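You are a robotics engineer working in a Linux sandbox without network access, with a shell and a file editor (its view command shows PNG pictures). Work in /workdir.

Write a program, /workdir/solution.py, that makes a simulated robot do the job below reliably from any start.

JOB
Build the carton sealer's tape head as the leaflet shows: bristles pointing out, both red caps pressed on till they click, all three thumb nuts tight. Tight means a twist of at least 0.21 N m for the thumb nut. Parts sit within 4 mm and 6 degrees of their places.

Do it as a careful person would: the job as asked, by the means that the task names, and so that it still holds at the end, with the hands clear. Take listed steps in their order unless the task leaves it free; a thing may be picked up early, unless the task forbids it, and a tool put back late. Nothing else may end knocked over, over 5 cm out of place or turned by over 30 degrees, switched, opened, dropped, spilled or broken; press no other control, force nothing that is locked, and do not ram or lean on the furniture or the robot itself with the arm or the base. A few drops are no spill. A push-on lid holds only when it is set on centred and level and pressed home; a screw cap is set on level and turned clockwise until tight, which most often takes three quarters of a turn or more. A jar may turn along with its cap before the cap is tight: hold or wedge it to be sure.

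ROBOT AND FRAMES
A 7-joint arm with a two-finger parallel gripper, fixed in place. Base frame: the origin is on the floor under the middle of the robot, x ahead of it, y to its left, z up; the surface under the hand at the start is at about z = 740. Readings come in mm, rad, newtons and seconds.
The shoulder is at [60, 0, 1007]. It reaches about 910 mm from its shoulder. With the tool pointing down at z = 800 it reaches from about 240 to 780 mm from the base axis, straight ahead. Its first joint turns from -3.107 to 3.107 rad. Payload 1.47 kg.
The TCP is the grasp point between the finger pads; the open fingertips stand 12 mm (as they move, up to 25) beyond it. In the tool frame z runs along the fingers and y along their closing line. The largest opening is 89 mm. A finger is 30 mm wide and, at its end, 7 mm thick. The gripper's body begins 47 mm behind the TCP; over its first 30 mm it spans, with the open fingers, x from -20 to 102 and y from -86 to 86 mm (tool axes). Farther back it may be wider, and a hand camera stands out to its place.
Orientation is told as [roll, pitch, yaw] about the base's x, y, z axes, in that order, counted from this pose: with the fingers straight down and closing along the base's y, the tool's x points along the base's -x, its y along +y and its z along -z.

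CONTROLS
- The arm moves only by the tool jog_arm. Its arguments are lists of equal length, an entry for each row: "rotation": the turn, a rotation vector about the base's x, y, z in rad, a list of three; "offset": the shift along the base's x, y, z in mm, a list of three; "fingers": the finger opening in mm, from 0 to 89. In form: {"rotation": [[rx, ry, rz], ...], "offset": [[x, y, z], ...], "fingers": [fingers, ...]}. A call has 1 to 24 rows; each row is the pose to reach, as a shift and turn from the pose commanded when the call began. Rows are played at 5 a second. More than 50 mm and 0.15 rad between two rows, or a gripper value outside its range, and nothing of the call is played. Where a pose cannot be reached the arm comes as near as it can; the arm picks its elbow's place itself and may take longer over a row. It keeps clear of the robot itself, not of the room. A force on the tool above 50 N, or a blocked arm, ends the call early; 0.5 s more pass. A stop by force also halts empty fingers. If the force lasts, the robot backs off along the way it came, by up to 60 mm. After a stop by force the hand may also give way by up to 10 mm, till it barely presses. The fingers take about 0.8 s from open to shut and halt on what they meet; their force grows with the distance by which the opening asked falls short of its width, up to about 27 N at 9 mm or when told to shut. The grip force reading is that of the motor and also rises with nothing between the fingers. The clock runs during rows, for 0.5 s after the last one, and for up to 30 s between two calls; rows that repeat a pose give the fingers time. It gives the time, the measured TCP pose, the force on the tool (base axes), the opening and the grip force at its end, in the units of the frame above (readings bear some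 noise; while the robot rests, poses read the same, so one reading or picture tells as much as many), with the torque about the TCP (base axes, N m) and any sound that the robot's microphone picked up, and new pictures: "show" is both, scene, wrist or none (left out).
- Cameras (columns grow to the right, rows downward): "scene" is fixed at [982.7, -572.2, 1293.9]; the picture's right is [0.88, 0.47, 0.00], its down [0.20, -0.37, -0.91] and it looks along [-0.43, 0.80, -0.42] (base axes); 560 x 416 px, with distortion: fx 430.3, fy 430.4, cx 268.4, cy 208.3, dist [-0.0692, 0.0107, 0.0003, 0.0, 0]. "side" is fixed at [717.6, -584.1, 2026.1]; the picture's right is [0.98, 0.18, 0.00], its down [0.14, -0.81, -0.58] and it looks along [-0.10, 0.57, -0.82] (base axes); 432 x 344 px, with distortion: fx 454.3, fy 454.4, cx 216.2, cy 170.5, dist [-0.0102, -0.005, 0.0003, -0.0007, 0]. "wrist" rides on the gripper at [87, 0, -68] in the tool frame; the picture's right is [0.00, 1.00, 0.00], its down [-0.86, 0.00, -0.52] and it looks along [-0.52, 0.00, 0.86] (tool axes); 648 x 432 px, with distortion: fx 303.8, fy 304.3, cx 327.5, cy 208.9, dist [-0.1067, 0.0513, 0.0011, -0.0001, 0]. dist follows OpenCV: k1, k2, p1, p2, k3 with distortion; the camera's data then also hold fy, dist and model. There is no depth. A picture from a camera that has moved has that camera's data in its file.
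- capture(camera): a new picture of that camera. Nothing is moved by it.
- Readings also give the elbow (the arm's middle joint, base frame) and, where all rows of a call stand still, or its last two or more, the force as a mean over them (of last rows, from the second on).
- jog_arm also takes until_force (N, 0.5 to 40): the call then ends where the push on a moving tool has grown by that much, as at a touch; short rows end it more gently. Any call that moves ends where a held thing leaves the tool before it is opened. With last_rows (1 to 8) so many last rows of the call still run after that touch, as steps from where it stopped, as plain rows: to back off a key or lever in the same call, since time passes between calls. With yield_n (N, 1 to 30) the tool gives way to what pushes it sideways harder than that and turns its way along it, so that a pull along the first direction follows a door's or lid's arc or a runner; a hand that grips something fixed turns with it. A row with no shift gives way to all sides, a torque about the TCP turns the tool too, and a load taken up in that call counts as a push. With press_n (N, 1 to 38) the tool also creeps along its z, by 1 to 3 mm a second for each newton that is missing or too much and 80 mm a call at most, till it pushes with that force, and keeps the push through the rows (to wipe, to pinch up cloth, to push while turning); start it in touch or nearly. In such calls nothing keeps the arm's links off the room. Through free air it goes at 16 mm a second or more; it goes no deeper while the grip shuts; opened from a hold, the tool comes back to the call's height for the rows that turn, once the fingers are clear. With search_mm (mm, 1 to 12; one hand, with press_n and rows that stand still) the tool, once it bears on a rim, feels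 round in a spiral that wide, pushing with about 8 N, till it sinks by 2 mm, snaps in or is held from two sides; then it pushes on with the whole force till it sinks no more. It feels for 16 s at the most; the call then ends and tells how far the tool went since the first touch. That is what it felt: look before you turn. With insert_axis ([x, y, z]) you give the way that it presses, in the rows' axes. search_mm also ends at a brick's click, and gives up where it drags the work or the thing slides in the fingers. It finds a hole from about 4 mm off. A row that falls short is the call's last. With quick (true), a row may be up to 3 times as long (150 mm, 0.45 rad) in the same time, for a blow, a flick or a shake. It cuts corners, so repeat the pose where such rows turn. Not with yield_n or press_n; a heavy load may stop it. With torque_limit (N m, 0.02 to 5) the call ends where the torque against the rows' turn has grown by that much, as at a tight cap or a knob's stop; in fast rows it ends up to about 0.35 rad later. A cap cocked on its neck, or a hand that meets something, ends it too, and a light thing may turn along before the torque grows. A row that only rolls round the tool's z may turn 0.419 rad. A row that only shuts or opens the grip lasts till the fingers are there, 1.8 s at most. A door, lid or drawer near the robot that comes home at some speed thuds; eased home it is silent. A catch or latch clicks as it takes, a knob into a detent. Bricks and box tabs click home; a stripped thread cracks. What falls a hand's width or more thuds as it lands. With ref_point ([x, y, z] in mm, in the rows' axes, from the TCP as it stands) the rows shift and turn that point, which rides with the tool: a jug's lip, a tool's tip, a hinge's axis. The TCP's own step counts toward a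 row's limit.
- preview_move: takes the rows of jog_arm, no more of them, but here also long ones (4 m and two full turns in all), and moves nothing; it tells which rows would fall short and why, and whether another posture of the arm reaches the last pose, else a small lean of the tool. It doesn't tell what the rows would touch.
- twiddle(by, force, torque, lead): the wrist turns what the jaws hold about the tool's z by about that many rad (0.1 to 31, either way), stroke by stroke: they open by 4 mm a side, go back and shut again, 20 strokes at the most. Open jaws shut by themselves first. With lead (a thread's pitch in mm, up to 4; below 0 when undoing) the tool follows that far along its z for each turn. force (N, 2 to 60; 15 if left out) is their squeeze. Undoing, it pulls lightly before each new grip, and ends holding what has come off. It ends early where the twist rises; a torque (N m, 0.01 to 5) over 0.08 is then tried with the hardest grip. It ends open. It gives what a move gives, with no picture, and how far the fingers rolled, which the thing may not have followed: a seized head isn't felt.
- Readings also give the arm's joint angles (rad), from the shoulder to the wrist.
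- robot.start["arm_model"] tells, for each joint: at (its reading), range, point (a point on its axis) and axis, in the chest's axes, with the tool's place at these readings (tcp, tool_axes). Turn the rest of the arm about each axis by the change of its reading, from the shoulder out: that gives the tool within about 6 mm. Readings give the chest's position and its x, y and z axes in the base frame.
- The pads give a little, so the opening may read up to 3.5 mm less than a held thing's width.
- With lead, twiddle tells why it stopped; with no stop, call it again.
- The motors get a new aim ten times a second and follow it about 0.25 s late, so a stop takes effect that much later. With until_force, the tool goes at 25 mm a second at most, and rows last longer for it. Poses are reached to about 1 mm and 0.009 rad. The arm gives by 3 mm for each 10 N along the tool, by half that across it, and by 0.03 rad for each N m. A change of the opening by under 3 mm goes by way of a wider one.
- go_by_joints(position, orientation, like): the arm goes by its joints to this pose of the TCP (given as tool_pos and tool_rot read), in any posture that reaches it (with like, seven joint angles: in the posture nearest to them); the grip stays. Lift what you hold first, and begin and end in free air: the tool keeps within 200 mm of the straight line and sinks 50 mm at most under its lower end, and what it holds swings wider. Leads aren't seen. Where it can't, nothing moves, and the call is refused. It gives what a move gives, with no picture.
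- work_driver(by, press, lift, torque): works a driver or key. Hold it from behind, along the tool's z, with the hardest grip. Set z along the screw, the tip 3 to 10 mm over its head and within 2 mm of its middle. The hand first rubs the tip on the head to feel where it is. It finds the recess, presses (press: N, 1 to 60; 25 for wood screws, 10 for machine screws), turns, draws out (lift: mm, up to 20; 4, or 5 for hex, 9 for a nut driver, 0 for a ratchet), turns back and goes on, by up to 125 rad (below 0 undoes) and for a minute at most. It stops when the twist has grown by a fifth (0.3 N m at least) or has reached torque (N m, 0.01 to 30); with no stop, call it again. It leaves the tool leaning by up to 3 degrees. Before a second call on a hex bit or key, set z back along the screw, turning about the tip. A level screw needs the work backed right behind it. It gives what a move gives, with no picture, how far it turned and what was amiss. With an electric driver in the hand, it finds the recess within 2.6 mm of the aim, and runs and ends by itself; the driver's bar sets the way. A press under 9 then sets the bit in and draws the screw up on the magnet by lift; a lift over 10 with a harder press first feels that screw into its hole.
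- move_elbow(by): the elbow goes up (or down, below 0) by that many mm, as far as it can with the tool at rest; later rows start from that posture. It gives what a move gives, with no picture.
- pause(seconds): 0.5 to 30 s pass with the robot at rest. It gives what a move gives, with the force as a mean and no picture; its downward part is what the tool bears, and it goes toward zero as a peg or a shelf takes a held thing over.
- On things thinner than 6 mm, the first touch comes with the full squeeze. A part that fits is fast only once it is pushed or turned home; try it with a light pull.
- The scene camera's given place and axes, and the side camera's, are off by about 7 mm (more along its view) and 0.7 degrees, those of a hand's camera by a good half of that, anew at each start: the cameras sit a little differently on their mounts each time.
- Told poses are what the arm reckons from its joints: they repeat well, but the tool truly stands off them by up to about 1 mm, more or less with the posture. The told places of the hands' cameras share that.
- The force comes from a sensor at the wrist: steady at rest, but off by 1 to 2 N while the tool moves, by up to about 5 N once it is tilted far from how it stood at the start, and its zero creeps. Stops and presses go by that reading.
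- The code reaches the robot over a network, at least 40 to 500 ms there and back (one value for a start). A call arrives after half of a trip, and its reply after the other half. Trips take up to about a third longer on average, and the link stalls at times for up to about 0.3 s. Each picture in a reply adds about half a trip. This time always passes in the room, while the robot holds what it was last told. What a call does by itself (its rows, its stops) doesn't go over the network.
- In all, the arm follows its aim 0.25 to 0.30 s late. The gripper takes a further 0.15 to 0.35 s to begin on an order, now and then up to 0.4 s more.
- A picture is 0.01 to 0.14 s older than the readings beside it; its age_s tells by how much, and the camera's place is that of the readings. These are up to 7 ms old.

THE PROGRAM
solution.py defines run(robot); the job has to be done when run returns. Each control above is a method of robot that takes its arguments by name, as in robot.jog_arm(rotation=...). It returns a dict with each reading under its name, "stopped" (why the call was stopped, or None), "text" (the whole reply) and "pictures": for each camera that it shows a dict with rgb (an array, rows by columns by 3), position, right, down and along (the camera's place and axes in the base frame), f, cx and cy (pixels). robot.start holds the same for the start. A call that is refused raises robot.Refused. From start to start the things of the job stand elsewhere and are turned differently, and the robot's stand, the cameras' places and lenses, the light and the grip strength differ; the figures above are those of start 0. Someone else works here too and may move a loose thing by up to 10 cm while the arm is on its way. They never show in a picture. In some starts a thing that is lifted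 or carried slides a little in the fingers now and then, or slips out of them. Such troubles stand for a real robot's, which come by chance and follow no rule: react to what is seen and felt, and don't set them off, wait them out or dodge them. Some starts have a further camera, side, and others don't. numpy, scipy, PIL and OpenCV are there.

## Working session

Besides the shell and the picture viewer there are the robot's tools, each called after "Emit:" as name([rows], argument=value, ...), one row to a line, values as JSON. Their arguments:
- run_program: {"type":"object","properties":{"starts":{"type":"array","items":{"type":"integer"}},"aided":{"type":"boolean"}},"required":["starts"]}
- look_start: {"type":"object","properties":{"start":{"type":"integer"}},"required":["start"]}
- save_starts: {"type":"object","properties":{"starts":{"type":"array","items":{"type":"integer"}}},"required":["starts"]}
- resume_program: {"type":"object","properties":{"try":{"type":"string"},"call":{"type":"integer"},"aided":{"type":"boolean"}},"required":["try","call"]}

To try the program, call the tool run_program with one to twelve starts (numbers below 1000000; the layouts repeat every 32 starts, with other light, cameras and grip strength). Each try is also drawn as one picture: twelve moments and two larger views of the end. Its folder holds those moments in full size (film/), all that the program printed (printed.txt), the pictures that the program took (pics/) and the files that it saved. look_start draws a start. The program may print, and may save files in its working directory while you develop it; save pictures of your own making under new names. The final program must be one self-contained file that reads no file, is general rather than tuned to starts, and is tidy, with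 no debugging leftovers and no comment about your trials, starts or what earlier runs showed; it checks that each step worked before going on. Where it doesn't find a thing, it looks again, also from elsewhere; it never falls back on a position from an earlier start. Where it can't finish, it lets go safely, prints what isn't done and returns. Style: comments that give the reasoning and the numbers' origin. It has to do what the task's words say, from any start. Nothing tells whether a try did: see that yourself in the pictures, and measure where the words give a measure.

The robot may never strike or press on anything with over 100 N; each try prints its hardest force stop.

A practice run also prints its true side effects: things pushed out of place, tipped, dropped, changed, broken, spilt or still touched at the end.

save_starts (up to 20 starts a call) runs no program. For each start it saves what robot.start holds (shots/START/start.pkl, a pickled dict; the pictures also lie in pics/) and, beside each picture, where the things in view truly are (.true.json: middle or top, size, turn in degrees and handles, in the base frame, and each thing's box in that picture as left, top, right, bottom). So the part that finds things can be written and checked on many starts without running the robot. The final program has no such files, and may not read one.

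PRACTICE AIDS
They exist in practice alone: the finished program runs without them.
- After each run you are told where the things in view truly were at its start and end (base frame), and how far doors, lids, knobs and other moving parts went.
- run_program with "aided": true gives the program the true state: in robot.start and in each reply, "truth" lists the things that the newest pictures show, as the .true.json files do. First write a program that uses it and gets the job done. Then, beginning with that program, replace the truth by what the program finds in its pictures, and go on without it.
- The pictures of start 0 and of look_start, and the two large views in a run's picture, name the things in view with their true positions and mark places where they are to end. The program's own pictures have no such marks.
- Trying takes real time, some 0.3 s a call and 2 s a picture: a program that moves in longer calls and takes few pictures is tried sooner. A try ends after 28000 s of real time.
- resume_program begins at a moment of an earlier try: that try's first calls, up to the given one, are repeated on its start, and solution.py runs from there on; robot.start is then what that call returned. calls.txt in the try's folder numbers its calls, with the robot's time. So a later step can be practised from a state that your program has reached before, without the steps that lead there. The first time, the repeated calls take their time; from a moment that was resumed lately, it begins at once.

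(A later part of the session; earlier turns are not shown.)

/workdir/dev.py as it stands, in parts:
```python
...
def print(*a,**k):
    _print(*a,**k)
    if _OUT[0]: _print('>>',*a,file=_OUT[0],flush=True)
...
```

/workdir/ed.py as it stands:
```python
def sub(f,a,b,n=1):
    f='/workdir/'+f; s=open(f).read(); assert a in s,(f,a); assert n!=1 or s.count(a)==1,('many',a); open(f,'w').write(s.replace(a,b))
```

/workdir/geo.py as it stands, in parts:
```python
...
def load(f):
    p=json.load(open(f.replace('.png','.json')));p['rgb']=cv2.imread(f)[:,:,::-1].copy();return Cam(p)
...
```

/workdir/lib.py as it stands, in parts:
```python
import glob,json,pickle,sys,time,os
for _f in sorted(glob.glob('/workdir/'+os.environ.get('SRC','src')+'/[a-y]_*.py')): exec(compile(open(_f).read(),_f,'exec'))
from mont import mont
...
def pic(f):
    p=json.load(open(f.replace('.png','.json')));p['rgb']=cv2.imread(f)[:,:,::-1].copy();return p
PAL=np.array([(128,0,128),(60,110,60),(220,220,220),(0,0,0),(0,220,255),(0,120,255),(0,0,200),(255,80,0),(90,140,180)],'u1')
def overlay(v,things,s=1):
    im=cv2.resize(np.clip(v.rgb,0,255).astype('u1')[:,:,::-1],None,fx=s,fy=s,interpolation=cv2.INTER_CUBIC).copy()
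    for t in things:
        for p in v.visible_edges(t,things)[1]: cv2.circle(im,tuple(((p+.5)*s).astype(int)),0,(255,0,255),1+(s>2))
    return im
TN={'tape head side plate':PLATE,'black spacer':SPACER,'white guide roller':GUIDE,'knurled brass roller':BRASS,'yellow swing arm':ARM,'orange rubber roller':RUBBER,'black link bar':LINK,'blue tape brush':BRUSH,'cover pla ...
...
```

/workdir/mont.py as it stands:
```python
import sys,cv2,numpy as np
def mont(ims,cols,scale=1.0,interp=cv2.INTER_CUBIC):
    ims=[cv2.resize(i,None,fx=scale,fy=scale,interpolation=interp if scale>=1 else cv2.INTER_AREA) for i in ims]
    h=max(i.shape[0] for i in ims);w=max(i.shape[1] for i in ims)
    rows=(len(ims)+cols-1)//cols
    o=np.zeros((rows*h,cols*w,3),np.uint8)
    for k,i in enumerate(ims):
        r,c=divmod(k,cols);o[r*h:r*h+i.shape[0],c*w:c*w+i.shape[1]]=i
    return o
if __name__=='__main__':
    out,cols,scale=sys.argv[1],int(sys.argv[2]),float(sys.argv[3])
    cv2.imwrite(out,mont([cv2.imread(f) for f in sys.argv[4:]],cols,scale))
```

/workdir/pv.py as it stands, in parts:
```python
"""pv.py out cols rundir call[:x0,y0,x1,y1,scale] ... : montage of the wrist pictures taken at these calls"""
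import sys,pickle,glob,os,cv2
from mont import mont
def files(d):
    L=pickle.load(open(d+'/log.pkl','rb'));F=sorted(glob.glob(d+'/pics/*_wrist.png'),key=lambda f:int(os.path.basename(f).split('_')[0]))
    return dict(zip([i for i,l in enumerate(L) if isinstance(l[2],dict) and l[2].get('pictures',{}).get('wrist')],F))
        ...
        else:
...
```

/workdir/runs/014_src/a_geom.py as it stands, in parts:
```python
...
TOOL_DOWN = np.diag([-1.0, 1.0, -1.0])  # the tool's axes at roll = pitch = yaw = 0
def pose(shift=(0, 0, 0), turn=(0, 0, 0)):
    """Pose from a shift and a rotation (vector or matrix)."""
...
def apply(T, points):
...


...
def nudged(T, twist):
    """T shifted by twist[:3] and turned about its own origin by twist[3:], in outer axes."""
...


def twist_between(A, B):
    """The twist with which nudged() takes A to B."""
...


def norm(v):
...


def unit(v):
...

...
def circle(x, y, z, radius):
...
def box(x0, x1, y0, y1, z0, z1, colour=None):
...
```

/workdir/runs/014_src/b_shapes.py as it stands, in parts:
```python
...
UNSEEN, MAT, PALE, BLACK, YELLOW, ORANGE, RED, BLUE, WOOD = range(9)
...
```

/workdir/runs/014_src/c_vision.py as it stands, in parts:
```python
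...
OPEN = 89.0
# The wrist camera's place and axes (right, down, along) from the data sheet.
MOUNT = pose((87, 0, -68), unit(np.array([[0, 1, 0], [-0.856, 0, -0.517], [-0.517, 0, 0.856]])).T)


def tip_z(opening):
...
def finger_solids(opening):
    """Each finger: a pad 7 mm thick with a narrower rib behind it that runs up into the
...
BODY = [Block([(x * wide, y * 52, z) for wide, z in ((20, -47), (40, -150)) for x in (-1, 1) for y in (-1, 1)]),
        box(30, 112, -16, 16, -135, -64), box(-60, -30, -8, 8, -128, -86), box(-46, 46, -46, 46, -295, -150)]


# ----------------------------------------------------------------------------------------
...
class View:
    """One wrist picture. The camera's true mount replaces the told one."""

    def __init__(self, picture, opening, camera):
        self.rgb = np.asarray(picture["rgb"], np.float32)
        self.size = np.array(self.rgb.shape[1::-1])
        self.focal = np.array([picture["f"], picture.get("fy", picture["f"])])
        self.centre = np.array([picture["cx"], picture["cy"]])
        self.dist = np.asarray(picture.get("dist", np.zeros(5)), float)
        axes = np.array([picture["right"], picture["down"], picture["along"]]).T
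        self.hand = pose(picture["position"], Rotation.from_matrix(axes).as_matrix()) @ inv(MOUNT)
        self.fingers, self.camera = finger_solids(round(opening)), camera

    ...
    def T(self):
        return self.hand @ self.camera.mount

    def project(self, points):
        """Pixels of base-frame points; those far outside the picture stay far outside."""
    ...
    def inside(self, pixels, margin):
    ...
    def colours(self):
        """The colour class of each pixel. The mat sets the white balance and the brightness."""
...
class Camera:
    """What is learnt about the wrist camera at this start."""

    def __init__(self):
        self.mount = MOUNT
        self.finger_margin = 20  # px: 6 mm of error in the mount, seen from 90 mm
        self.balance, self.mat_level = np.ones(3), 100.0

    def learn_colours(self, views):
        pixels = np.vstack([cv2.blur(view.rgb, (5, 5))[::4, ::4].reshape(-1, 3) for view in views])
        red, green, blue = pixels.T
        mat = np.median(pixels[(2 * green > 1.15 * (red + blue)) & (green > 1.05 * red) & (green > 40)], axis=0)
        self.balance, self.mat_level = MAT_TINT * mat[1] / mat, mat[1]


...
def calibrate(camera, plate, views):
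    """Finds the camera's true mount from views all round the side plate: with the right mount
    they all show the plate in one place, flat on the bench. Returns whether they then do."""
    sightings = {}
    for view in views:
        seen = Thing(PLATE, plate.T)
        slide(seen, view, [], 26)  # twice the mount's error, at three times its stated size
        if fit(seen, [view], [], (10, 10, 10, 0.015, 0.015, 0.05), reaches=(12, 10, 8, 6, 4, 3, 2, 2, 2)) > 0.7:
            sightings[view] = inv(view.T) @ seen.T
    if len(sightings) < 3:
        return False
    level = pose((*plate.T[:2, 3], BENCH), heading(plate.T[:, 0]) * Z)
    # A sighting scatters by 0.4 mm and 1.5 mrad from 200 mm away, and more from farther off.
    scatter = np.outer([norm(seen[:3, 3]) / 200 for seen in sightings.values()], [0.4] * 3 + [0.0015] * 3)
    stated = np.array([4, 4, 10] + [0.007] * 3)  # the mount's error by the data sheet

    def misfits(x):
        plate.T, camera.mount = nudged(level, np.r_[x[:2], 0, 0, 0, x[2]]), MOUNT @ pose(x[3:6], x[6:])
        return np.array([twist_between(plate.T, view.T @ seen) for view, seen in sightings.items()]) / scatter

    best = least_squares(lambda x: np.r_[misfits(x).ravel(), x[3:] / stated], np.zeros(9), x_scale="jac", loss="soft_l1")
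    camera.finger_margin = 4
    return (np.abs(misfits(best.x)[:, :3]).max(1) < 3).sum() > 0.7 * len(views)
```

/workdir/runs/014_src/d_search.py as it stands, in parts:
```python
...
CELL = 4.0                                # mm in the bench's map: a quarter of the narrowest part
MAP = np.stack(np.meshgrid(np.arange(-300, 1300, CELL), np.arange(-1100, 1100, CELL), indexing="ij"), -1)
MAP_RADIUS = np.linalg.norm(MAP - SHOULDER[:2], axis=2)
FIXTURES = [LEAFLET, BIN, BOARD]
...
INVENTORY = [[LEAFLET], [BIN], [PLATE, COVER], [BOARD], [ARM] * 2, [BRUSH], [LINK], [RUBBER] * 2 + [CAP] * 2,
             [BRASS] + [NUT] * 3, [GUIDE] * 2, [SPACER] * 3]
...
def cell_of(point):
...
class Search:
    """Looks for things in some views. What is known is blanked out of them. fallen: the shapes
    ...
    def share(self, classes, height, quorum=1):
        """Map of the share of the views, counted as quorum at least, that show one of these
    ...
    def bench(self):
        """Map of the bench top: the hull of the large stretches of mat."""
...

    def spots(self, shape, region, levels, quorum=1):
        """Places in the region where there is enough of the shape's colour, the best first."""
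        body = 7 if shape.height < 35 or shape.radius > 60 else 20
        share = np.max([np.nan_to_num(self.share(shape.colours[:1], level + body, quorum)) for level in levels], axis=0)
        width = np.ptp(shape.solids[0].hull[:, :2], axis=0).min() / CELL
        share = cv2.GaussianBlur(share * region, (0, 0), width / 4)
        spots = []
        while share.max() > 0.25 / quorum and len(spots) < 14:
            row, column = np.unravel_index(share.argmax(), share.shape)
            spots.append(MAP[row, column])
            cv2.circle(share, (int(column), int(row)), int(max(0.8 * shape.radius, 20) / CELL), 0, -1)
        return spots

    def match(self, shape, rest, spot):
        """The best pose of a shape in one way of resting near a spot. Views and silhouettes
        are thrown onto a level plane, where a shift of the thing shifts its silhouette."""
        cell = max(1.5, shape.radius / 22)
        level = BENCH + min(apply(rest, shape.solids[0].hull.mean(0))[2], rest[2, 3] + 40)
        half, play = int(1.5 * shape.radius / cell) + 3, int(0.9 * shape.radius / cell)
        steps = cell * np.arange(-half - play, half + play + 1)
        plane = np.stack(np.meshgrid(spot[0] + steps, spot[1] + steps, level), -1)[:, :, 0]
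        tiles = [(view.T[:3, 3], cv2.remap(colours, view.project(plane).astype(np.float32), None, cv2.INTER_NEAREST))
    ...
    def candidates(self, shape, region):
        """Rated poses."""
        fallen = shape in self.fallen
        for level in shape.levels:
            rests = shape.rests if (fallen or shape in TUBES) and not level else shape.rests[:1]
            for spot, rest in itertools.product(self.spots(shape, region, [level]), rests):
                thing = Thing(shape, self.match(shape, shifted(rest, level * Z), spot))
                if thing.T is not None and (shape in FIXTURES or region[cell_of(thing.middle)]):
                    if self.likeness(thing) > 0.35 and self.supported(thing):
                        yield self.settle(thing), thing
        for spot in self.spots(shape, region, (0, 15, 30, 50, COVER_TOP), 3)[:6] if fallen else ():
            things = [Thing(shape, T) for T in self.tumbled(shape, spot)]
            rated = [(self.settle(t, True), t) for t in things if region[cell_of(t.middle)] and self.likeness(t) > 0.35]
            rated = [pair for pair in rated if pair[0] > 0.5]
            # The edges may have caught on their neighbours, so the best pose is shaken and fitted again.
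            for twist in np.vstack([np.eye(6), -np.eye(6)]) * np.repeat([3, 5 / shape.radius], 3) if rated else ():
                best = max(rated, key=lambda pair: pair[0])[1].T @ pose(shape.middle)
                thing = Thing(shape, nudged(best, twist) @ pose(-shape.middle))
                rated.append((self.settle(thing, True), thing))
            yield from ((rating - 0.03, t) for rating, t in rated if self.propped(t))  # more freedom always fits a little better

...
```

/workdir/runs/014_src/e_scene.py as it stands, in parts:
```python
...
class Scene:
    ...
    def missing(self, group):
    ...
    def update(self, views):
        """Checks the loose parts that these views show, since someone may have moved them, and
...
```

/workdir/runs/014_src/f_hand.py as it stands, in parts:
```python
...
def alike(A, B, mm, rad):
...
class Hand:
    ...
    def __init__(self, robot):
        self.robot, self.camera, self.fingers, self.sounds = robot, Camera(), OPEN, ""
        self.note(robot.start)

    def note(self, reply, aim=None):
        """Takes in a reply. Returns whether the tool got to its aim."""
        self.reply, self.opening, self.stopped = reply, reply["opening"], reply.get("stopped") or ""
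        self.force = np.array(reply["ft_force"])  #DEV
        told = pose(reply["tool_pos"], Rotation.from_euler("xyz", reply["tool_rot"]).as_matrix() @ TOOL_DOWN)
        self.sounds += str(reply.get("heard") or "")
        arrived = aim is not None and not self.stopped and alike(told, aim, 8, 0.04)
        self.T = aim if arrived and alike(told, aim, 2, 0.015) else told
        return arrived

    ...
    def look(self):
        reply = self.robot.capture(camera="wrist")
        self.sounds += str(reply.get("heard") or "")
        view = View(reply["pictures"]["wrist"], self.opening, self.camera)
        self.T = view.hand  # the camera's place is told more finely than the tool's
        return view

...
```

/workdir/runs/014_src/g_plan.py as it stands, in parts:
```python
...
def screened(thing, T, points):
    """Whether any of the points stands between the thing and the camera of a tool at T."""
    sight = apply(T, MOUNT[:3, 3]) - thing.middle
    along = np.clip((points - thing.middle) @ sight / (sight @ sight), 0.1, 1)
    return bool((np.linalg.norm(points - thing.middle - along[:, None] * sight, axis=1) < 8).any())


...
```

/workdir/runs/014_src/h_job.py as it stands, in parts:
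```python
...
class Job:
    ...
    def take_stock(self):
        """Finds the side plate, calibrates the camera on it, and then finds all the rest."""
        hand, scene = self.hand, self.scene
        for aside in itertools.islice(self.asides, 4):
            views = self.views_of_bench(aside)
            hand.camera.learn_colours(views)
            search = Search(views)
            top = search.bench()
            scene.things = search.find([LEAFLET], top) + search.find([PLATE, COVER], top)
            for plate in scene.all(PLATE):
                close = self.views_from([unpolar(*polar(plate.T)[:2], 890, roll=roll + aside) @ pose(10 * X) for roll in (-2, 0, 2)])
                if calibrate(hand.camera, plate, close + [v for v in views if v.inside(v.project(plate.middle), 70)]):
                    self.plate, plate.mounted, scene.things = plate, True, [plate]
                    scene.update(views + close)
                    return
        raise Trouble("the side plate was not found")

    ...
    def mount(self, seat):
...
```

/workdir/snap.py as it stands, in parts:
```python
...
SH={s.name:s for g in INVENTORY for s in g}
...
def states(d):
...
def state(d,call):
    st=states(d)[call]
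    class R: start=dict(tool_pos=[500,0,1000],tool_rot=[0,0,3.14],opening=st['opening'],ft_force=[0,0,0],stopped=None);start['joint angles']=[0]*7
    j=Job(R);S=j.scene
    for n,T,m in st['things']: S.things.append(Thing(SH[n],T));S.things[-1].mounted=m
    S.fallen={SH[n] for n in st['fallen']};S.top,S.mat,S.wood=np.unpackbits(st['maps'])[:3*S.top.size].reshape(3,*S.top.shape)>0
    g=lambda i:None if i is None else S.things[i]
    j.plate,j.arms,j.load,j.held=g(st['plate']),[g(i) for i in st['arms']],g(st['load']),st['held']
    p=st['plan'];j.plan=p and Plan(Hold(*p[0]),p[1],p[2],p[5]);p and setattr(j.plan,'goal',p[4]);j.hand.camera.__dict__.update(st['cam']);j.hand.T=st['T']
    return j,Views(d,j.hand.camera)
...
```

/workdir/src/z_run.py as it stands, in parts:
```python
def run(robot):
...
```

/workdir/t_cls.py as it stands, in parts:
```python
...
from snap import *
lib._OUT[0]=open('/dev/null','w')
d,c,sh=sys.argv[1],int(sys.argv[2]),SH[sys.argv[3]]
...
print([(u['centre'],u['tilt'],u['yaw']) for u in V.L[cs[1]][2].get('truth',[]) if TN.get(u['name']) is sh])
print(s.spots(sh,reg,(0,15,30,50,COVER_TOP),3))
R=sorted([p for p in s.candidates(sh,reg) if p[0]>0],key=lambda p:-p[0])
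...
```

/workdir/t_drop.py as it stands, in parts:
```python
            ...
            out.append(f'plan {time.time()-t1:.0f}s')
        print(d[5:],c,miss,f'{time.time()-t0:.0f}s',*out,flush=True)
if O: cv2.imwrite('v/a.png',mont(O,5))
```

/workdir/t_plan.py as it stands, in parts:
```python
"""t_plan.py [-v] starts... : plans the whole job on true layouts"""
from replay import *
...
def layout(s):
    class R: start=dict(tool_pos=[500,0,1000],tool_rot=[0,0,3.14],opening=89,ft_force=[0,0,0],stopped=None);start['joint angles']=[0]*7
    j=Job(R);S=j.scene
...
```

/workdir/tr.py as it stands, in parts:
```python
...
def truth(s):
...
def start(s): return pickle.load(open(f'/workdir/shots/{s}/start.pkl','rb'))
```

```bash
cd /workdir && cat > /tmp/e9.py <<'E'
import sys; sys.path.insert(0,'/workdir')
from ed import sub
V,D,S,H,G,J='src/c_vision.py','src/d_search.py','src/e_scene.py','src/f_hand.py','src/g_plan.py','src/h_job.py'
sub(V,'''# The wrist camera's place and axes (right, down, along) from the data sheet.
MOUNT = pose((87, 0, -68), unit(np.array([[0, 1, 0], [-0.856, 0, -0.517], [-0.517, 0, 0.856]])).T)
''','''CAMERA_PLACE = (87, 0, -68)  # roughly, from the data sheet; it looks back at the fingertips
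''')
sub(V,'''    """One wrist picture. The camera's true mount replaces the told one."""

    def __init__(self, picture, opening, camera):''','''    """One wrist picture. T: the camera's true pose. hand: the tool's."""

    def __init__(self, picture, opening, camera):''')
sub(V,'''        self.hand = pose(picture["position"], Rotation.from_matrix(axes).as_matrix()) @ inv(MOUNT)
''','''        self.told = pose(picture["position"], Rotation.from_matrix(axes).as_matrix())
''')
sub(V,'''        return self.hand @ self.camera.mount
''','''        return self.told @ self.camera.error

    @property
    def hand(self):
        return self.told @ inv(self.camera.mount)
''')
sub(V,'''    """What is learnt about the wrist camera at this start."""

    def __init__(self):
        self.mount = MOUNT
''','''    """What is learnt about the wrist camera. mount: its told pose in the tool frame. error: its
    true pose in the frame of the told one."""

    def __init__(self):
        self.mount, self.error = pose(CAMERA_PLACE), pose()
''')
sub(V,'''    def learn_colours(''','''    def learn_mount(self, mounts):
        """Averages some readings of the mount, each of which is rounded by up to 1 mm."""
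        self.mount = nudged(mounts[0], np.mean([twist_between(mounts[0], mount) for mount in mounts], axis=0))

    def learn_colours(''')
sub(V,'''    """Finds the camera's true mount from views all round the side plate: with the right mount
    they all show''','''    """Finds the camera's error from views all round the side plate: once it is allowed for,
    they all show''')
sub(V,'plate.T, camera.mount = nudged(level, np.r_[x[:2], 0, 0, 0, x[2]]), MOUNT @ pose(x[3:6], x[6:])','plate.T, camera.error = nudged(level, np.r_[x[:2], 0, 0, 0, x[2]]), pose(x[3:6], x[6:])')
sub(G,'apply(T, MOUNT[:3, 3])','apply(T, CAMERA_PLACE)')
sub(H,'''        self.note(robot.start)
''','''        self.note(robot.start)
        self.mounts = [inv(self.told) @ View(robot.start["pictures"]["wrist"], OPEN, self.camera).told]
        self.camera.learn_mount(self.mounts)
''')
sub(H,'''        told = pose(reply["tool_pos"]''','''        self.told = pose(reply["tool_pos"]''')
sub(H,'''alike(told, aim, 8, 0.04)
        self.T = aim if arrived and alike(told, aim, 2, 0.015) else told''','''alike(self.told, aim, 8, 0.04)
        self.T = aim if arrived and alike(self.told, aim, 2, 0.015) else self.told''')
sub(H,'''        self.T = view.hand  #''','''        self.mounts.append(inv(self.told) @ view.told)
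        self.T = view.hand  #''')
sub(J,'''                if calibrate(hand.camera''','''                hand.camera.learn_mount(hand.mounts[-len(close):])  # all round, so that the arm's sag cancels
                if calibrate(hand.camera''')
sub('snap.py',"j.hand.camera.__dict__.update(st['cam']);","j.hand.camera.__dict__.update(st['cam'] if 'error' in st['cam'] else dict(st['cam'],mount=MOUNT,error=inv(MOUNT)@st['cam']['mount']));")
sub('snap.py',"start['joint angles']=[0]*7","start['joint angles']=[0]*7;start['pictures']=dict(wrist=pic('/workdir/start0/pics/000_wrist.png'))")
sub('t_plan.py',"start['joint angles']=[0]*7","start['joint angles']=[0]*7;start['pictures']=dict(wrist=pic('/workdir/start0/pics/000_wrist.png'))")
open('/workdir/lib.py','a').write("\nMOUNT = pose((87, 0, -68), unit(np.array([[0, 1, 0], [-0.856, 0, -0.517], [-0.517, 0, 0.856]])).T)\n")
E
python3 /tmp/e9.py
python3 - <<'E'
import pickle,glob,numpy as np
from scipy.spatial.transform import Rotation as R
np.set_printoptions(precision=1,suppress=True)
for s in range(32):
    o=pickle.load(open(f'/workdir/shots/{s}/start.pkl','rb'));p=o['pictures']['wrist'];M=R.from_euler('xyz',o['tool_rot']).as_matrix()@np.diag([-1,1,-1]);m=M.T@(np.array(p['position'])-o['tool_pos'])
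    if np.linalg.norm(m-(87,0,-68))>1.6 or s==0 or p['f']!=303.8 or abs(o['chest position'][2]-1007)>1: print(s,m,p['f'],p['rgb'].shape,o['chest position'])
E
./lg.sh 014_start59 0 400 | grep -E "found|gone|>>|TROUBLE|plan (white|cover)|== white" | cut -c1-150
```

```text
0 [ 87.1   0.4 -67.7] 303.8 (432, 648, 3) [0.0, -0.2, 1006.9]
17 [ 82.7  -0.7 -61.6] 303.8 (432, 648, 3) [-0.2, -0.1, 1006.9]
 34   found: [('leaflet', 761, 67, 875, 0.0, 0.82)]
 34   found: [('bin', 776, 567, 801, 0.0, 0.82)]
 34   found: [('cover p', 630, -307, 768, 0.12, 0.94)]
 34   found: [('peg boa', 371, 349, 756, 0.0, 0.81)]
 34   found: [('swing a', 423, -449, 774, 0.0, 0.93), ('swing a', 303, -80, 774, 0.0, 0.9)]
 34   found: [('tape br', 383, -290, 770, 0.0, 0.89)]
 34   found: [('link ba', 321, 53, 759, 0.0, 0.83)]
 34   found: [('red cap', 269, 230, 748, 0.0, 0.94), ('red cap', 249, 427, 748, 0.0, 0.9), ('orange ', 726, 353, 765, 0.0, 0.9), ('orange ', 597, 487,
 34   found: [('thumb n', 547, 195, 747, 0.0, 0.91), ('thumb n', 563, 282, 747, 0.0, 0.91), ('brass r', 340, 504, 767, 0.0, 0.9), ('thumb n', 617, 302
 34   found: [('white r', 255, 314, 767, 0.0, 0.84), ('white r', 926, -147, 751, 1.57, 0.6)]
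 34   found: [('black s', 381, 149, 771, 0.0, 0.87), ('black s', 656, 13, 771, 0.0, 0.86), ('black s', 281, 165, 771, 0.0, 0.86)]
156 == white roller 332
158 plan white  0 True [1.0 369.6 794.5 0 -0 524] [0.2 463.7 808.8 0 -0 785] 40 26.06 10.09
171 == white roller 374
171 TROUBLE [0.2 464.7 856.6 1 0 792] 373.70
>> white roller: the fingers cannot get at it
178   found: []
204   found: [('white r', 924, -159, 751, 1.57, 0.59)]
204 TROUBLE [-1.3 415.2 1049.6 0 -299 1] 425.60
>> white roller: the fingers cannot get at it
211   found: []
237   found: []
237   found: []
237 TROUBLE [-1.1 414.4 1049.7 -2 -301 -5] 480.40
>> white roller: none is in sight
244   found: [('white r', 699, -602, 751, 1.57, 0.59)]
270 TROUBLE [-0.8 414.8 1049.4 -4 -303 -3] 554.70
>> white roller: the fingers cannot get at it
277   found: [('white r', 923, -430, 751, 1.57, 0.58)]
277 TROUBLE [-0.6 610.0 929.5 -5 -916 -2] 567.20
>> white roller: the fingers cannot get at it
284   found: []
310   found: []
310 TROUBLE [-1.1 415.3 1050.1 -1 -298 -1] 633.80
>> white roller: none is in sight
317   found: []
343   found: []
343 TROUBLE [-0.8 414.9 1049.8 -6 -297 -5] 710.40
>> white roller: none is in sight
350   found: [('white r', 714, -360, 751, 1.57, 0.63)]
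352 plan cover  0 False [-0.4 675.1 791.7 80 14 -521] [-0.5 429.9 776.0 -17 -40 -411] 39.60 30.00 30.00
364   gone: white roller [714.0 -360.0 751.0] 0.00
364 TROUBLE [-0.4 690.0 794.4 -721 -806 -726] 789.60
>> white roller: none is in sight
>> Stopped, as the white roller could not be fitted. Not fitted: white roller, brass roller, black spacer, black spacer, black spacer, cover plate, th
>> calls 368 time 794.2 cpu 285
```

```bash
cd /workdir && export OMP_NUM_THREADS=1 OPENBLAS_NUM_THREADS=1; cat > t_at.py <<'E'
"""t_at.py run lastcall firstcall x y z [half]: crops + classes round a point"""
from snap import *
d='runs/'+sys.argv[1];ks=[k for k in sorted(states(d)) if int(sys.argv[3])<=k<=int(sys.argv[2])];j,V=state(d,min(k for k in states(d) if k>ks[-1]));P=np.array(list(map(float,sys.argv[4:7])));h=int(sys.argv[7]) if len(sys.argv)>7 else 45
A,B,C=[],[],[]
for k in ks:
    v=V[k];p=v.project(P)
    if not v.inside(p,5): continue
    s=Search([v],j.scene.things)
    cut=lambda im:cv2.resize(cv2.getRectSubPix(im,(2*h,2*h),tuple(p.round()+.5)),(250,250),interpolation=cv2.INTER_NEAREST)
    A.append(cv2.putText(cut(overlay(v,[])),str(k),(3,15),0,.5,(255,255,0)));B.append(cut(PAL[v.colours]));C.append(cut(PAL[s.colours[0]]))
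    c=cv2.getRectSubPix(v.rgb,(3,3),tuple(p)).mean((0,1));print(k,c,cv2.cvtColor((c*j.hand.camera.balance).astype('f4')[None,None],cv2.COLOR_RGB2HSV).ravel())
print(j.hand.camera.balance,j.hand.camera.mat_level)
cv2.imwrite('v/a.png',mont(A[:6]+B[:6]+C[:6],min(6,len(A))))
E
python3 t_at.py 014_start59 34 0 602 139 767
```

```text
6 [174.63 162.57 135.55] [106.2    0.06 162.57]
8 [49.74 44.44 31.94] [61.24  0.19 44.44]
10 [117.17 110.7   90.73] [107.56   0.07 110.7 ]
18 [137.51 128.79 106.11] [103.71   0.07 128.79]
20 [200.83 186.27 159.24] [130.79   0.04 186.27]
22 [180.8  169.27 142.78] [124.     0.05 169.27]
28 [181.23 169.51 143.66] [128.56   0.05 169.51]
34 [191.62 179.21 152.18] [130.88   0.05 179.21]
[0.89 1.   1.13] 96.88
```

View /workdir/v/a.png

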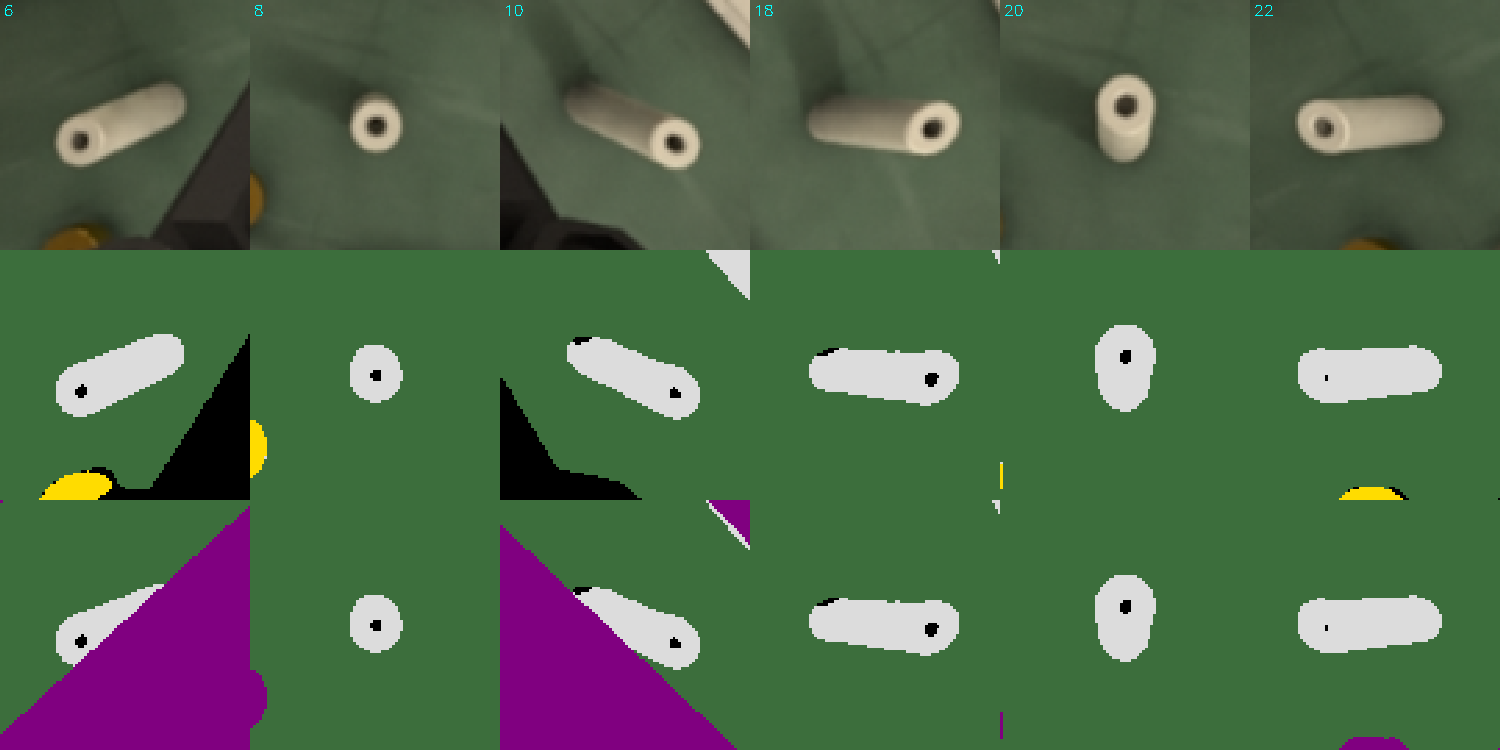

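```bash
cd /workdir && export OMP_NUM_THREADS=1 OPENBLAS_NUM_THREADS=1; cat > t_map.py <<'E'
"""t_map.py shape run... : bench map with spots"""
from snap import *
O=[];sh=SH[sys.argv[1]]
for r in sys.argv[2:]:
    d='runs/'+r;k1=min(k for k,s in states(d).items() if s['plate'] is not None);j,V=state(d,k1);vs=[V[k] for k in sorted(states(d)) if k<k1][-13:]
    s=Search(vs,[t for t in j.scene.things if t.shape is not sh]);reg=ndimage.binary_erosion(s.bench(),iterations=2)&(MAP_RADIUS<1000)
    im=np.dstack([np.nan_to_num(s.share(sh.colours[:1],20))*255,np.nan_to_num(s.share([MAT],0))*120,np.isnan(s.share([MAT],0))*60]).astype('u1');im[...,1]|=im[...,0];im[reg&~ndimage.binary_erosion(reg)]=(0,255,255)
    for i,p in enumerate(s.spots(sh,reg,[0])): c=tuple(int(a) for a in cell_of(p)[::-1]);cv2.circle(im,c,5,(0,0,255));cv2.putText(im,str(i),(c[0]+5,c[1]),0,.3,(0,0,255))
    O.append(cv2.putText(im[80:360,50:500].copy(),r,(3,15),0,.5,(255,255,0)))
cv2.imwrite('v/a.png',mont(O,3))
E
python3 t_map.py "white roller" 014_start{59,60,57,40,49,53}
```

```text
(no output)
```

View /workdir/v/a.png

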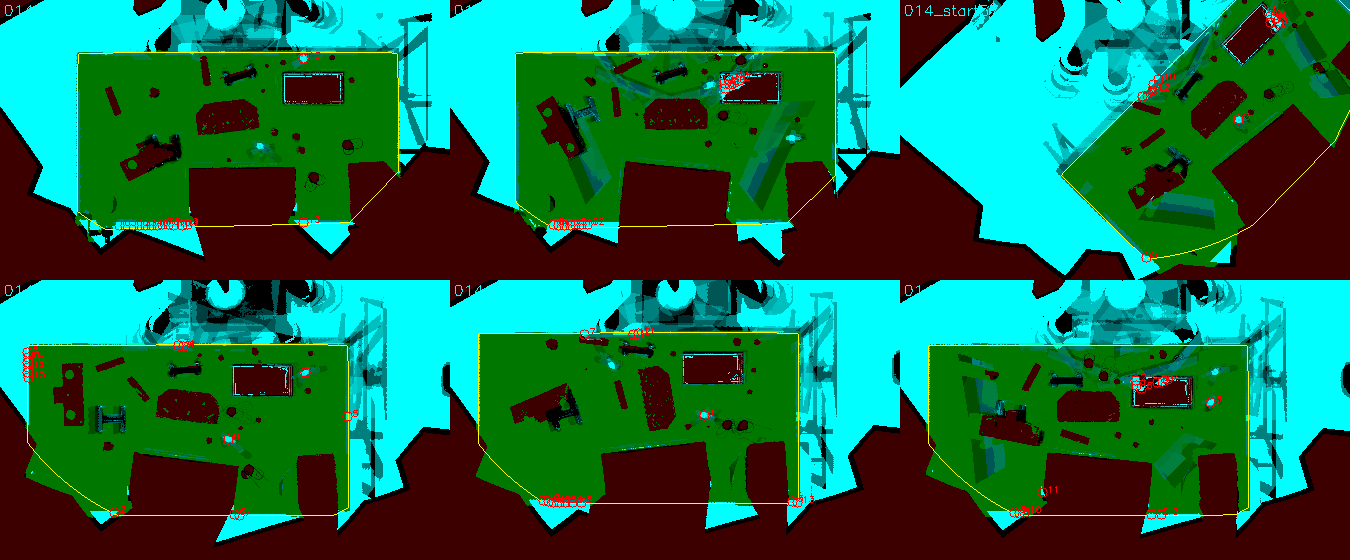

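```bash
cd /workdir && export OMP_NUM_THREADS=1 OPENBLAS_NUM_THREADS=1; python3 - <<'E'
import glob,re,collections
R=collections.defaultdict(list)
for f in sorted(glob.glob('runs/01[134]_start*/log.txt')):
    s=open(f).read();print(f[5:-8],re.search(r'(\d+) == swing',s).group(1),end='; ')
    for m in re.finditer(r"\('([a-z ]+)', (-?\d+), (-?\d+), (\d+), ([\d.]+), ([\d.]+)\)",s): R[m[1]].append((float(m[6]),f[14:-8]+':'+m[2]))
print()
for k,v in R.items(): print(k,len(v),' '.join(f'{a}({b})' for a,b in sorted(v)[:(14 if k[0]=='w' else 5)]))
E
python3 pv.py v/a.png 3 0,0,648,432,0.7 runs/014_start57 29 31 34 runs/014_start53 29 31 34  runs/014_start60 29 31 34
```

```text
011_start0 28; 011_start1 28; 011_start12 28; 011_start13 28; 011_start14 28; 011_start16 28; 011_start19 28; 011_start23 28; 011_start26 28; 011_start30 28; 011_start4 28; 011_start5 28; 013_start10 34; 013_start11 34; 013_start15 34; 013_start6 32; 013_start7 34; 013_start9 34; 014_start40 34; 014_start49 32; 014_start50 34; 014_start52 34; 014_start53 34; 014_start54 34; 014_start56 34; 014_start57 68; 014_start59 34; 014_start60 34; 014_start61 34; 014_start63 32; 
leaflet 18 0.8(60:758) 0.82(59:761) 0.84(56:767) 0.85(53:802) 0.86(63:748)
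bin 18 0.7(49:775) 0.71(15:818) 0.71(53:818) 0.71(9:824) 0.73(40:823)
cover p 20 0.89(50:717) 0.92(60:536) 0.93(40:477) 0.93(53:597) 0.94(50:411)
peg boa 18 0.73(50:410) 0.75(60:370) 0.78(63:370) 0.8(52:399) 0.8(53:466)
swing a 50 0.59(7:498) 0.59(7:499) 0.59(7:500) 0.61(7:501) 0.66(7:500)
tape br 23 0.73(53:402) 0.75(50:525) 0.76(60:339) 0.76(63:259) 0.8(7:421)
link ba 20 0.74(49:299) 0.79(50:321) 0.8(53:421) 0.81(60:315) 0.82(57:361)
red cap 42 0.81(57:120) 0.81(63:684) 0.84(56:588) 0.86(63:413) 0.87(60:497)
orange  43 0.58(53:407) 0.66(53:404) 0.77(50:367) 0.8(60:260) 0.82(57:288)
thumb n 56 0.85(50:488) 0.85(50:548) 0.87(50:554) 0.87(54:428) 0.87(60:540)
brass r 20 0.73(6:436) 0.8(53:425) 0.86(60:304) 0.87(50:293) 0.87(9:497)
white r 47 0.58(59:923) 0.58(60:343) 0.58(9:261) 0.59(59:699) 0.59(59:924) 0.59(60:354) 0.6(59:926) 0.62(9:973) 0.63(59:714) 0.74(9:266) 0.81(50:298) 0.84(59:255) 0.86(50:601) 0.88(52:458)
black s 64 0.75(50:466) 0.75(57:153) 0.78(11:527) 0.78(53:428) 0.78(57:84)
```

View /workdir/v/a.png

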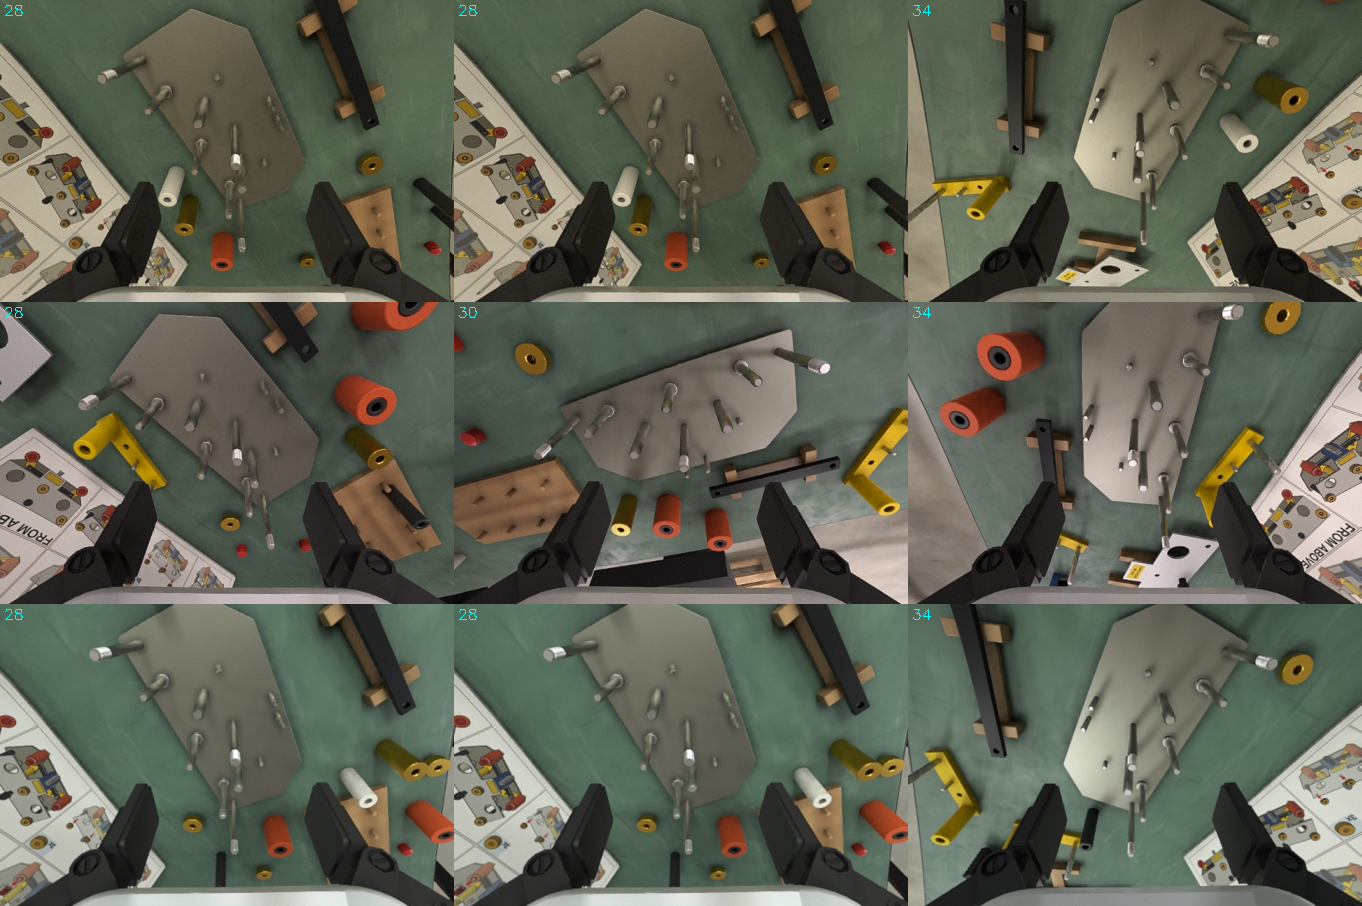

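```bash
cd /workdir && export OMP_NUM_THREADS=1 OPENBLAS_NUM_THREADS=1; cat > t_body.py <<'E'
from snap import *
A=[];O=[]
for d in sorted(glob.glob('runs/01[134]_start*')):
    k1=min(k for k,s in states(d).items() if s['plate'] is not None);j,V=state(d,k1);vs=[V[k] for k in sorted(states(d))[:5]]
    mat=np.any([v.colours==MAT for v in vs],0)[:,300:350].mean(1)>.5;row=np.flatnonzero(mat).max();v=vs[0];M=inv(v.hand)@v.T
    print(d[5:],row,twist_between(pose(),j.hand.camera.error)[:3],M[:3,3])
    if row<430:
        ys=np.linspace(.4,1,600);r=v.project(apply(v.T,np.c_[0*ys,ys,1+0*ys]*100))[:,1];ray=M[:3,:3]@[0,np.interp(row,r,ys),1];n=unit(np.array([ray[2],-ray[0]]));A.append([*n,n@M[[0,2],3]])
A=np.array(A);x=np.linalg.lstsq(A[:,:2],A[:,2],rcond=None)[0];print(x,A[:,:2]@x-A[:,2],A)
E
python3 t_body.py
```

```text
011_start0 431 [ 1.82 -0.54  4.66] [ 85.05   1.82 -63.73]
011_start1 428 [ 2.02 -2.11  2.29] [ 87.62   2.02 -64.95]
011_start12 420 [ 1.23  1.64 -3.28] [ 87.29   1.23 -71.66]
011_start13 431 [3.14 2.02 5.37] [ 82.5    3.14 -64.45]
011_start14 424 [-1.84  4.49 -0.63] [ 83.49  -1.84 -70.86]
011_start16 431 [ 1.61 -7.17 -3.18] [ 94.78   1.61 -67.01]
011_start19 431 [-1.7   0.87  1.07] [ 85.7   -1.7  -67.53]
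011_start23 431 [-0.96 -2.38 -5.69] [ 91.98  -0.96 -71.63]
011_start26 431 [-1.04 -0.1   3.52] [ 85.27  -1.04 -64.93]
011_start30 422 [ 0.66  0.28 -5.93] [ 89.83   0.66 -73.22]
011_start4 431 [ 0.43 -2.73 -5.38] [ 92.11   0.43 -71.19]
011_start5 429 [ 0.61  0.33 -3.77] [ 88.67   0.61 -71.4 ]
013_start10 431 [-2.03 -3.21  8.4 ] [ 85.4   -2.03 -59.15]
013_start11 431 [-5.37  2.21  0.85] [ 84.67  -5.37 -68.42]
013_start15 431 [ 2.11  0.41 -2.35] [ 87.87   2.11 -70.23]
013_start6 431 [-0.48 -1.02  9.86] [ 82.77  -0.48 -59.04]
013_start7 431 [1.15 1.84 1.32] [ 84.75   1.15 -67.82]
013_start9 431 [0.31 1.04 1.95] [ 85.1    0.31 -66.87]
014_start40 431 [-2.06 -1.73  2.65] [ 87.11  -2.06 -64.84]
014_start49 431 [-1.79 -0.67  2.51] [ 86.28  -1.79 -65.51]
014_start50 431 [ 2.06 -2.36 -3.88] [ 91.02   2.06 -70.1 ]
014_start52 431 [-0.64  0.76  3.86] [ 84.35  -0.64 -65.08]
014_start53 408 [ 0.39  2.35 -7.8 ] [ 89.02   0.39 -75.89]
014_start54 431 [-0.67 -1.23 -7.59] [ 91.98  -0.67 -73.86]
014_start56 431 [-2.56  2.72  4.68] [ 82.25  -2.56 -65.4 ]
014_start57 409 [ -1.98   2.02 -16.07] [ 93.58  -1.98 -82.8 ]
014_start59 431 [1.65 0.47 1.56] [ 85.79   1.65 -66.91]
014_start60 404 [-2.81  2.52 -8.37] [ 89.17  -2.81 -76.47]
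014_start61 431 [-0.57 -1.12 -5.24] [ 90.67  -0.57 -71.9 ]
014_start63 419 [-0.9  -0.3  -8.62] [ 91.71  -0.9  -75.22]
[-32.29 -21.82] [-3.91  0.22  1.05  0.73  1.82 -1.17  2.64 -2.21  0.82] [[  0.37   0.93 -28.25]
 [  0.38   0.92 -32.75]
 [  0.38   0.92 -33.56]
 [  0.38   0.92 -33.26]
 [  0.37   0.93 -33.96]
 [  0.42   0.91 -32.09]
 [  0.42   0.91 -35.99]
 [  0.43   0.91 -31.28]
 [  0.39   0.92 -33.51]]
```

```bash
cd /workdir && export OMP_NUM_THREADS=1 OPENBLAS_NUM_THREADS=1; cat > /tmp/e10.py <<'E'
import sys; sys.path.insert(0,'/workdir')
from ed import sub
V,D,S,H,G,J='src/c_vision.py','src/d_search.py','src/e_scene.py','src/f_hand.py','src/g_plan.py','src/h_job.py'
sub(V,'''box(-46, 46, -46, 46, -295, -150)]
''','''box(-46, 46, -46, 46, -295, -150)]
PALM = box(-20, 22, -56, 56, -77, -45)  # the body's front, 2 mm too large: it can show at a picture's foot
''')
sub(V,'finger_solids(round(opening)), camera','finger_solids(round(opening)) + [PALM], camera')
s=open('/workdir/'+D).read()
a=s.index('    def spots(');b=s.index('    def match(')
s=s[:a]+'''    def spots(self, shape, region, levels):
        """Places in the region where there is enough of the shape's colour. Those come first on which
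        several views agree and which have other colours round them, unlike the edge of the floor."""
        body, quorum = 7 if shape.height < 35 or shape.radius > 60 else 20, min(len(self.views), 3)
        share = np.max([np.nan_to_num(self.share(shape.colours[:1], level + body, quorum)) for level in levels], axis=0)
        width = np.ptp(shape.solids[0].hull[:, :2], axis=0).min() / CELL
        own, round_about = cv2.GaussianBlur(share * region, (0, 0), width / 4), cv2.blur(share, (int(4 * shape.radius / CELL),) * 2)
        merit, spots = (own > 0.25 / quorum) * own * (1 - round_about), []
        while merit.max() > 0 and len(spots) < 14:
            row, column = np.unravel_index(merit.argmax(), merit.shape)
            spots.append(MAP[row, column])
            cv2.circle(merit, (int(column), int(row)), int(max(0.8 * shape.radius, 20) / CELL), 0, -1)
        return spots

'''+s[b:]
open('/workdir/'+D,'w').write(s)
sub(D,'COVER_TOP), 3)[:6]','COVER_TOP))[:6]')
E
python3 /tmp/e10.py; sed -i 's/COVER_TOP),3/COVER_TOP)/' t_cls.py; cat > t_stock.py <<'E'
"""t_stock.py rundir... : take_stock on the recorded pictures"""
from snap import *
for d in sys.argv[1:]:
    ks=sorted(states(d));j,V=state(d,ks[0]);L=V.L;j.scene=Scene();cam=j.hand.camera;cam.error=pose();it=iter(ks);t0=time.time();lib._OUT[0]=open('/dev/null','w');used=[]
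    def told(k): o=[l[2] for l in L[:k+1] if isinstance(l[2],dict) and 'tool_pos' in l[2]][-1];return pose(o['tool_pos'],Rotation.from_euler('xyz',o['tool_rot']).as_matrix()@TOOL_DOWN)
    j.hand.mounts=[inv(told(0))@V[0].told];cam.learn_mount(j.hand.mounts)
    def vf(poses):
        out=[]
        for _ in poses: k=next(it);used.append(k);out.append(V[k]);j.hand.mounts.append(inv(told(k))@out[-1].told)
        return out
    j.views_from=vf;j.untwist=lambda T:None
    try: j.take_stock()
    except Exception as e: print(d,repr(e));continue
    tr=truth(int(d.split('start')[1])%32);th=[t for t in j.scene.things if t is not j.plate]
    err=[(round(min([norm(t.middle-u['centre']) for u in tr if TN[u['name']] is t.shape]),1),t.shape.name[:6]) for t in th if t.shape in TN.values()]
    print(d[5:],len(used),f'{time.time()-t0:.0f}s','mount',cam.mount[:3,3],'missing',[s.name for s in j.scene.missing(sum(INVENTORY,[]))],'low',sorted((round(float(t.rating),2),t.shape.name[:6]) for t in th if t.shape not in FIXTURES)[:2],'err',sorted(err)[-2:],flush=True)
E
(python3 t_stock.py runs/014_start{57,59,60,53,50,40} > /tmp/a.txt &  python3 t_stock.py runs/014_start{49,52,54,56,61,63} > /tmp/b.txt; wait); cat /tmp/a.txt /tmp/b.txt
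```

```text
014_start57 26 91s mount [ 83.21   0.04 -62.38] missing [] low [(0.84, 'link b'), (0.85, 'black ')] err [(1.6, 'swing '), (2.4, 'cover ')]
014_start59 13 62s mount [ 86.65   0.07 -67.68] missing [] low [(0.83, 'link b'), (0.85, 'white ')] err [(1.7, 'tape b'), (2.2, 'cover ')]
014_start60 13 68s mount [ 86.73  -0.02 -67.73] missing [] low [(0.75, 'tape b'), (0.81, 'black ')] err [(1.4, 'swing '), (2.2, 'cover ')]
014_start53 13 76s mount [ 86.67  -0.24 -67.48] missing [] low [(0.8, 'tape b'), (0.82, 'link b')] err [(1.8, 'swing '), (2.5, 'cover ')]
014_start50 13 70s mount [ 86.47  -0.21 -67.64] missing [] low [(0.74, 'tape b'), (0.76, 'black ')] err [(1.6, 'swing '), (1.8, 'cover ')]
014_start40 13 65s mount [ 86.61   0.17 -67.81] missing [] low [(0.84, 'link b'), (0.84, 'tape b')] err [(1.7, 'swing '), (2.2, 'cover ')]
014_start49 13 71s mount [ 86.51   0.15 -67.67] missing [] low [(0.81, 'black '), (0.81, 'link b')] err [(2.1, 'swing '), (2.5, 'cover ')]
014_start52 13 68s mount [ 86.47   0.01 -67.87] missing [] low [(0.84, 'black '), (0.84, 'black ')] err [(1.2, 'swing '), (2.2, 'cover ')]
014_start54 13 66s mount [ 86.46  -0.   -67.93] missing [] low [(0.82, 'link b'), (0.85, 'orange')] err [(1.8, 'orange'), (2.0, 'orange')]
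014_start56 13 65s mount [ 86.4   -0.19 -67.51] missing [] low [(0.81, 'tape b'), (0.84, 'red ca')] err [(1.4, 'red ca'), (2.1, 'cover ')]
014_start61 13 67s mount [ 86.8    0.09 -67.83] missing [] low [(0.82, 'black '), (0.82, 'tape b')] err [(2.1, 'swing '), (2.4, 'cover ')]
014_start63 13 77s mount [ 86.66  -0.03 -67.82] missing [] low [(0.77, 'tape b'), (0.81, 'red ca')] err [(1.7, 'swing '), (2.1, 'cover ')]
```

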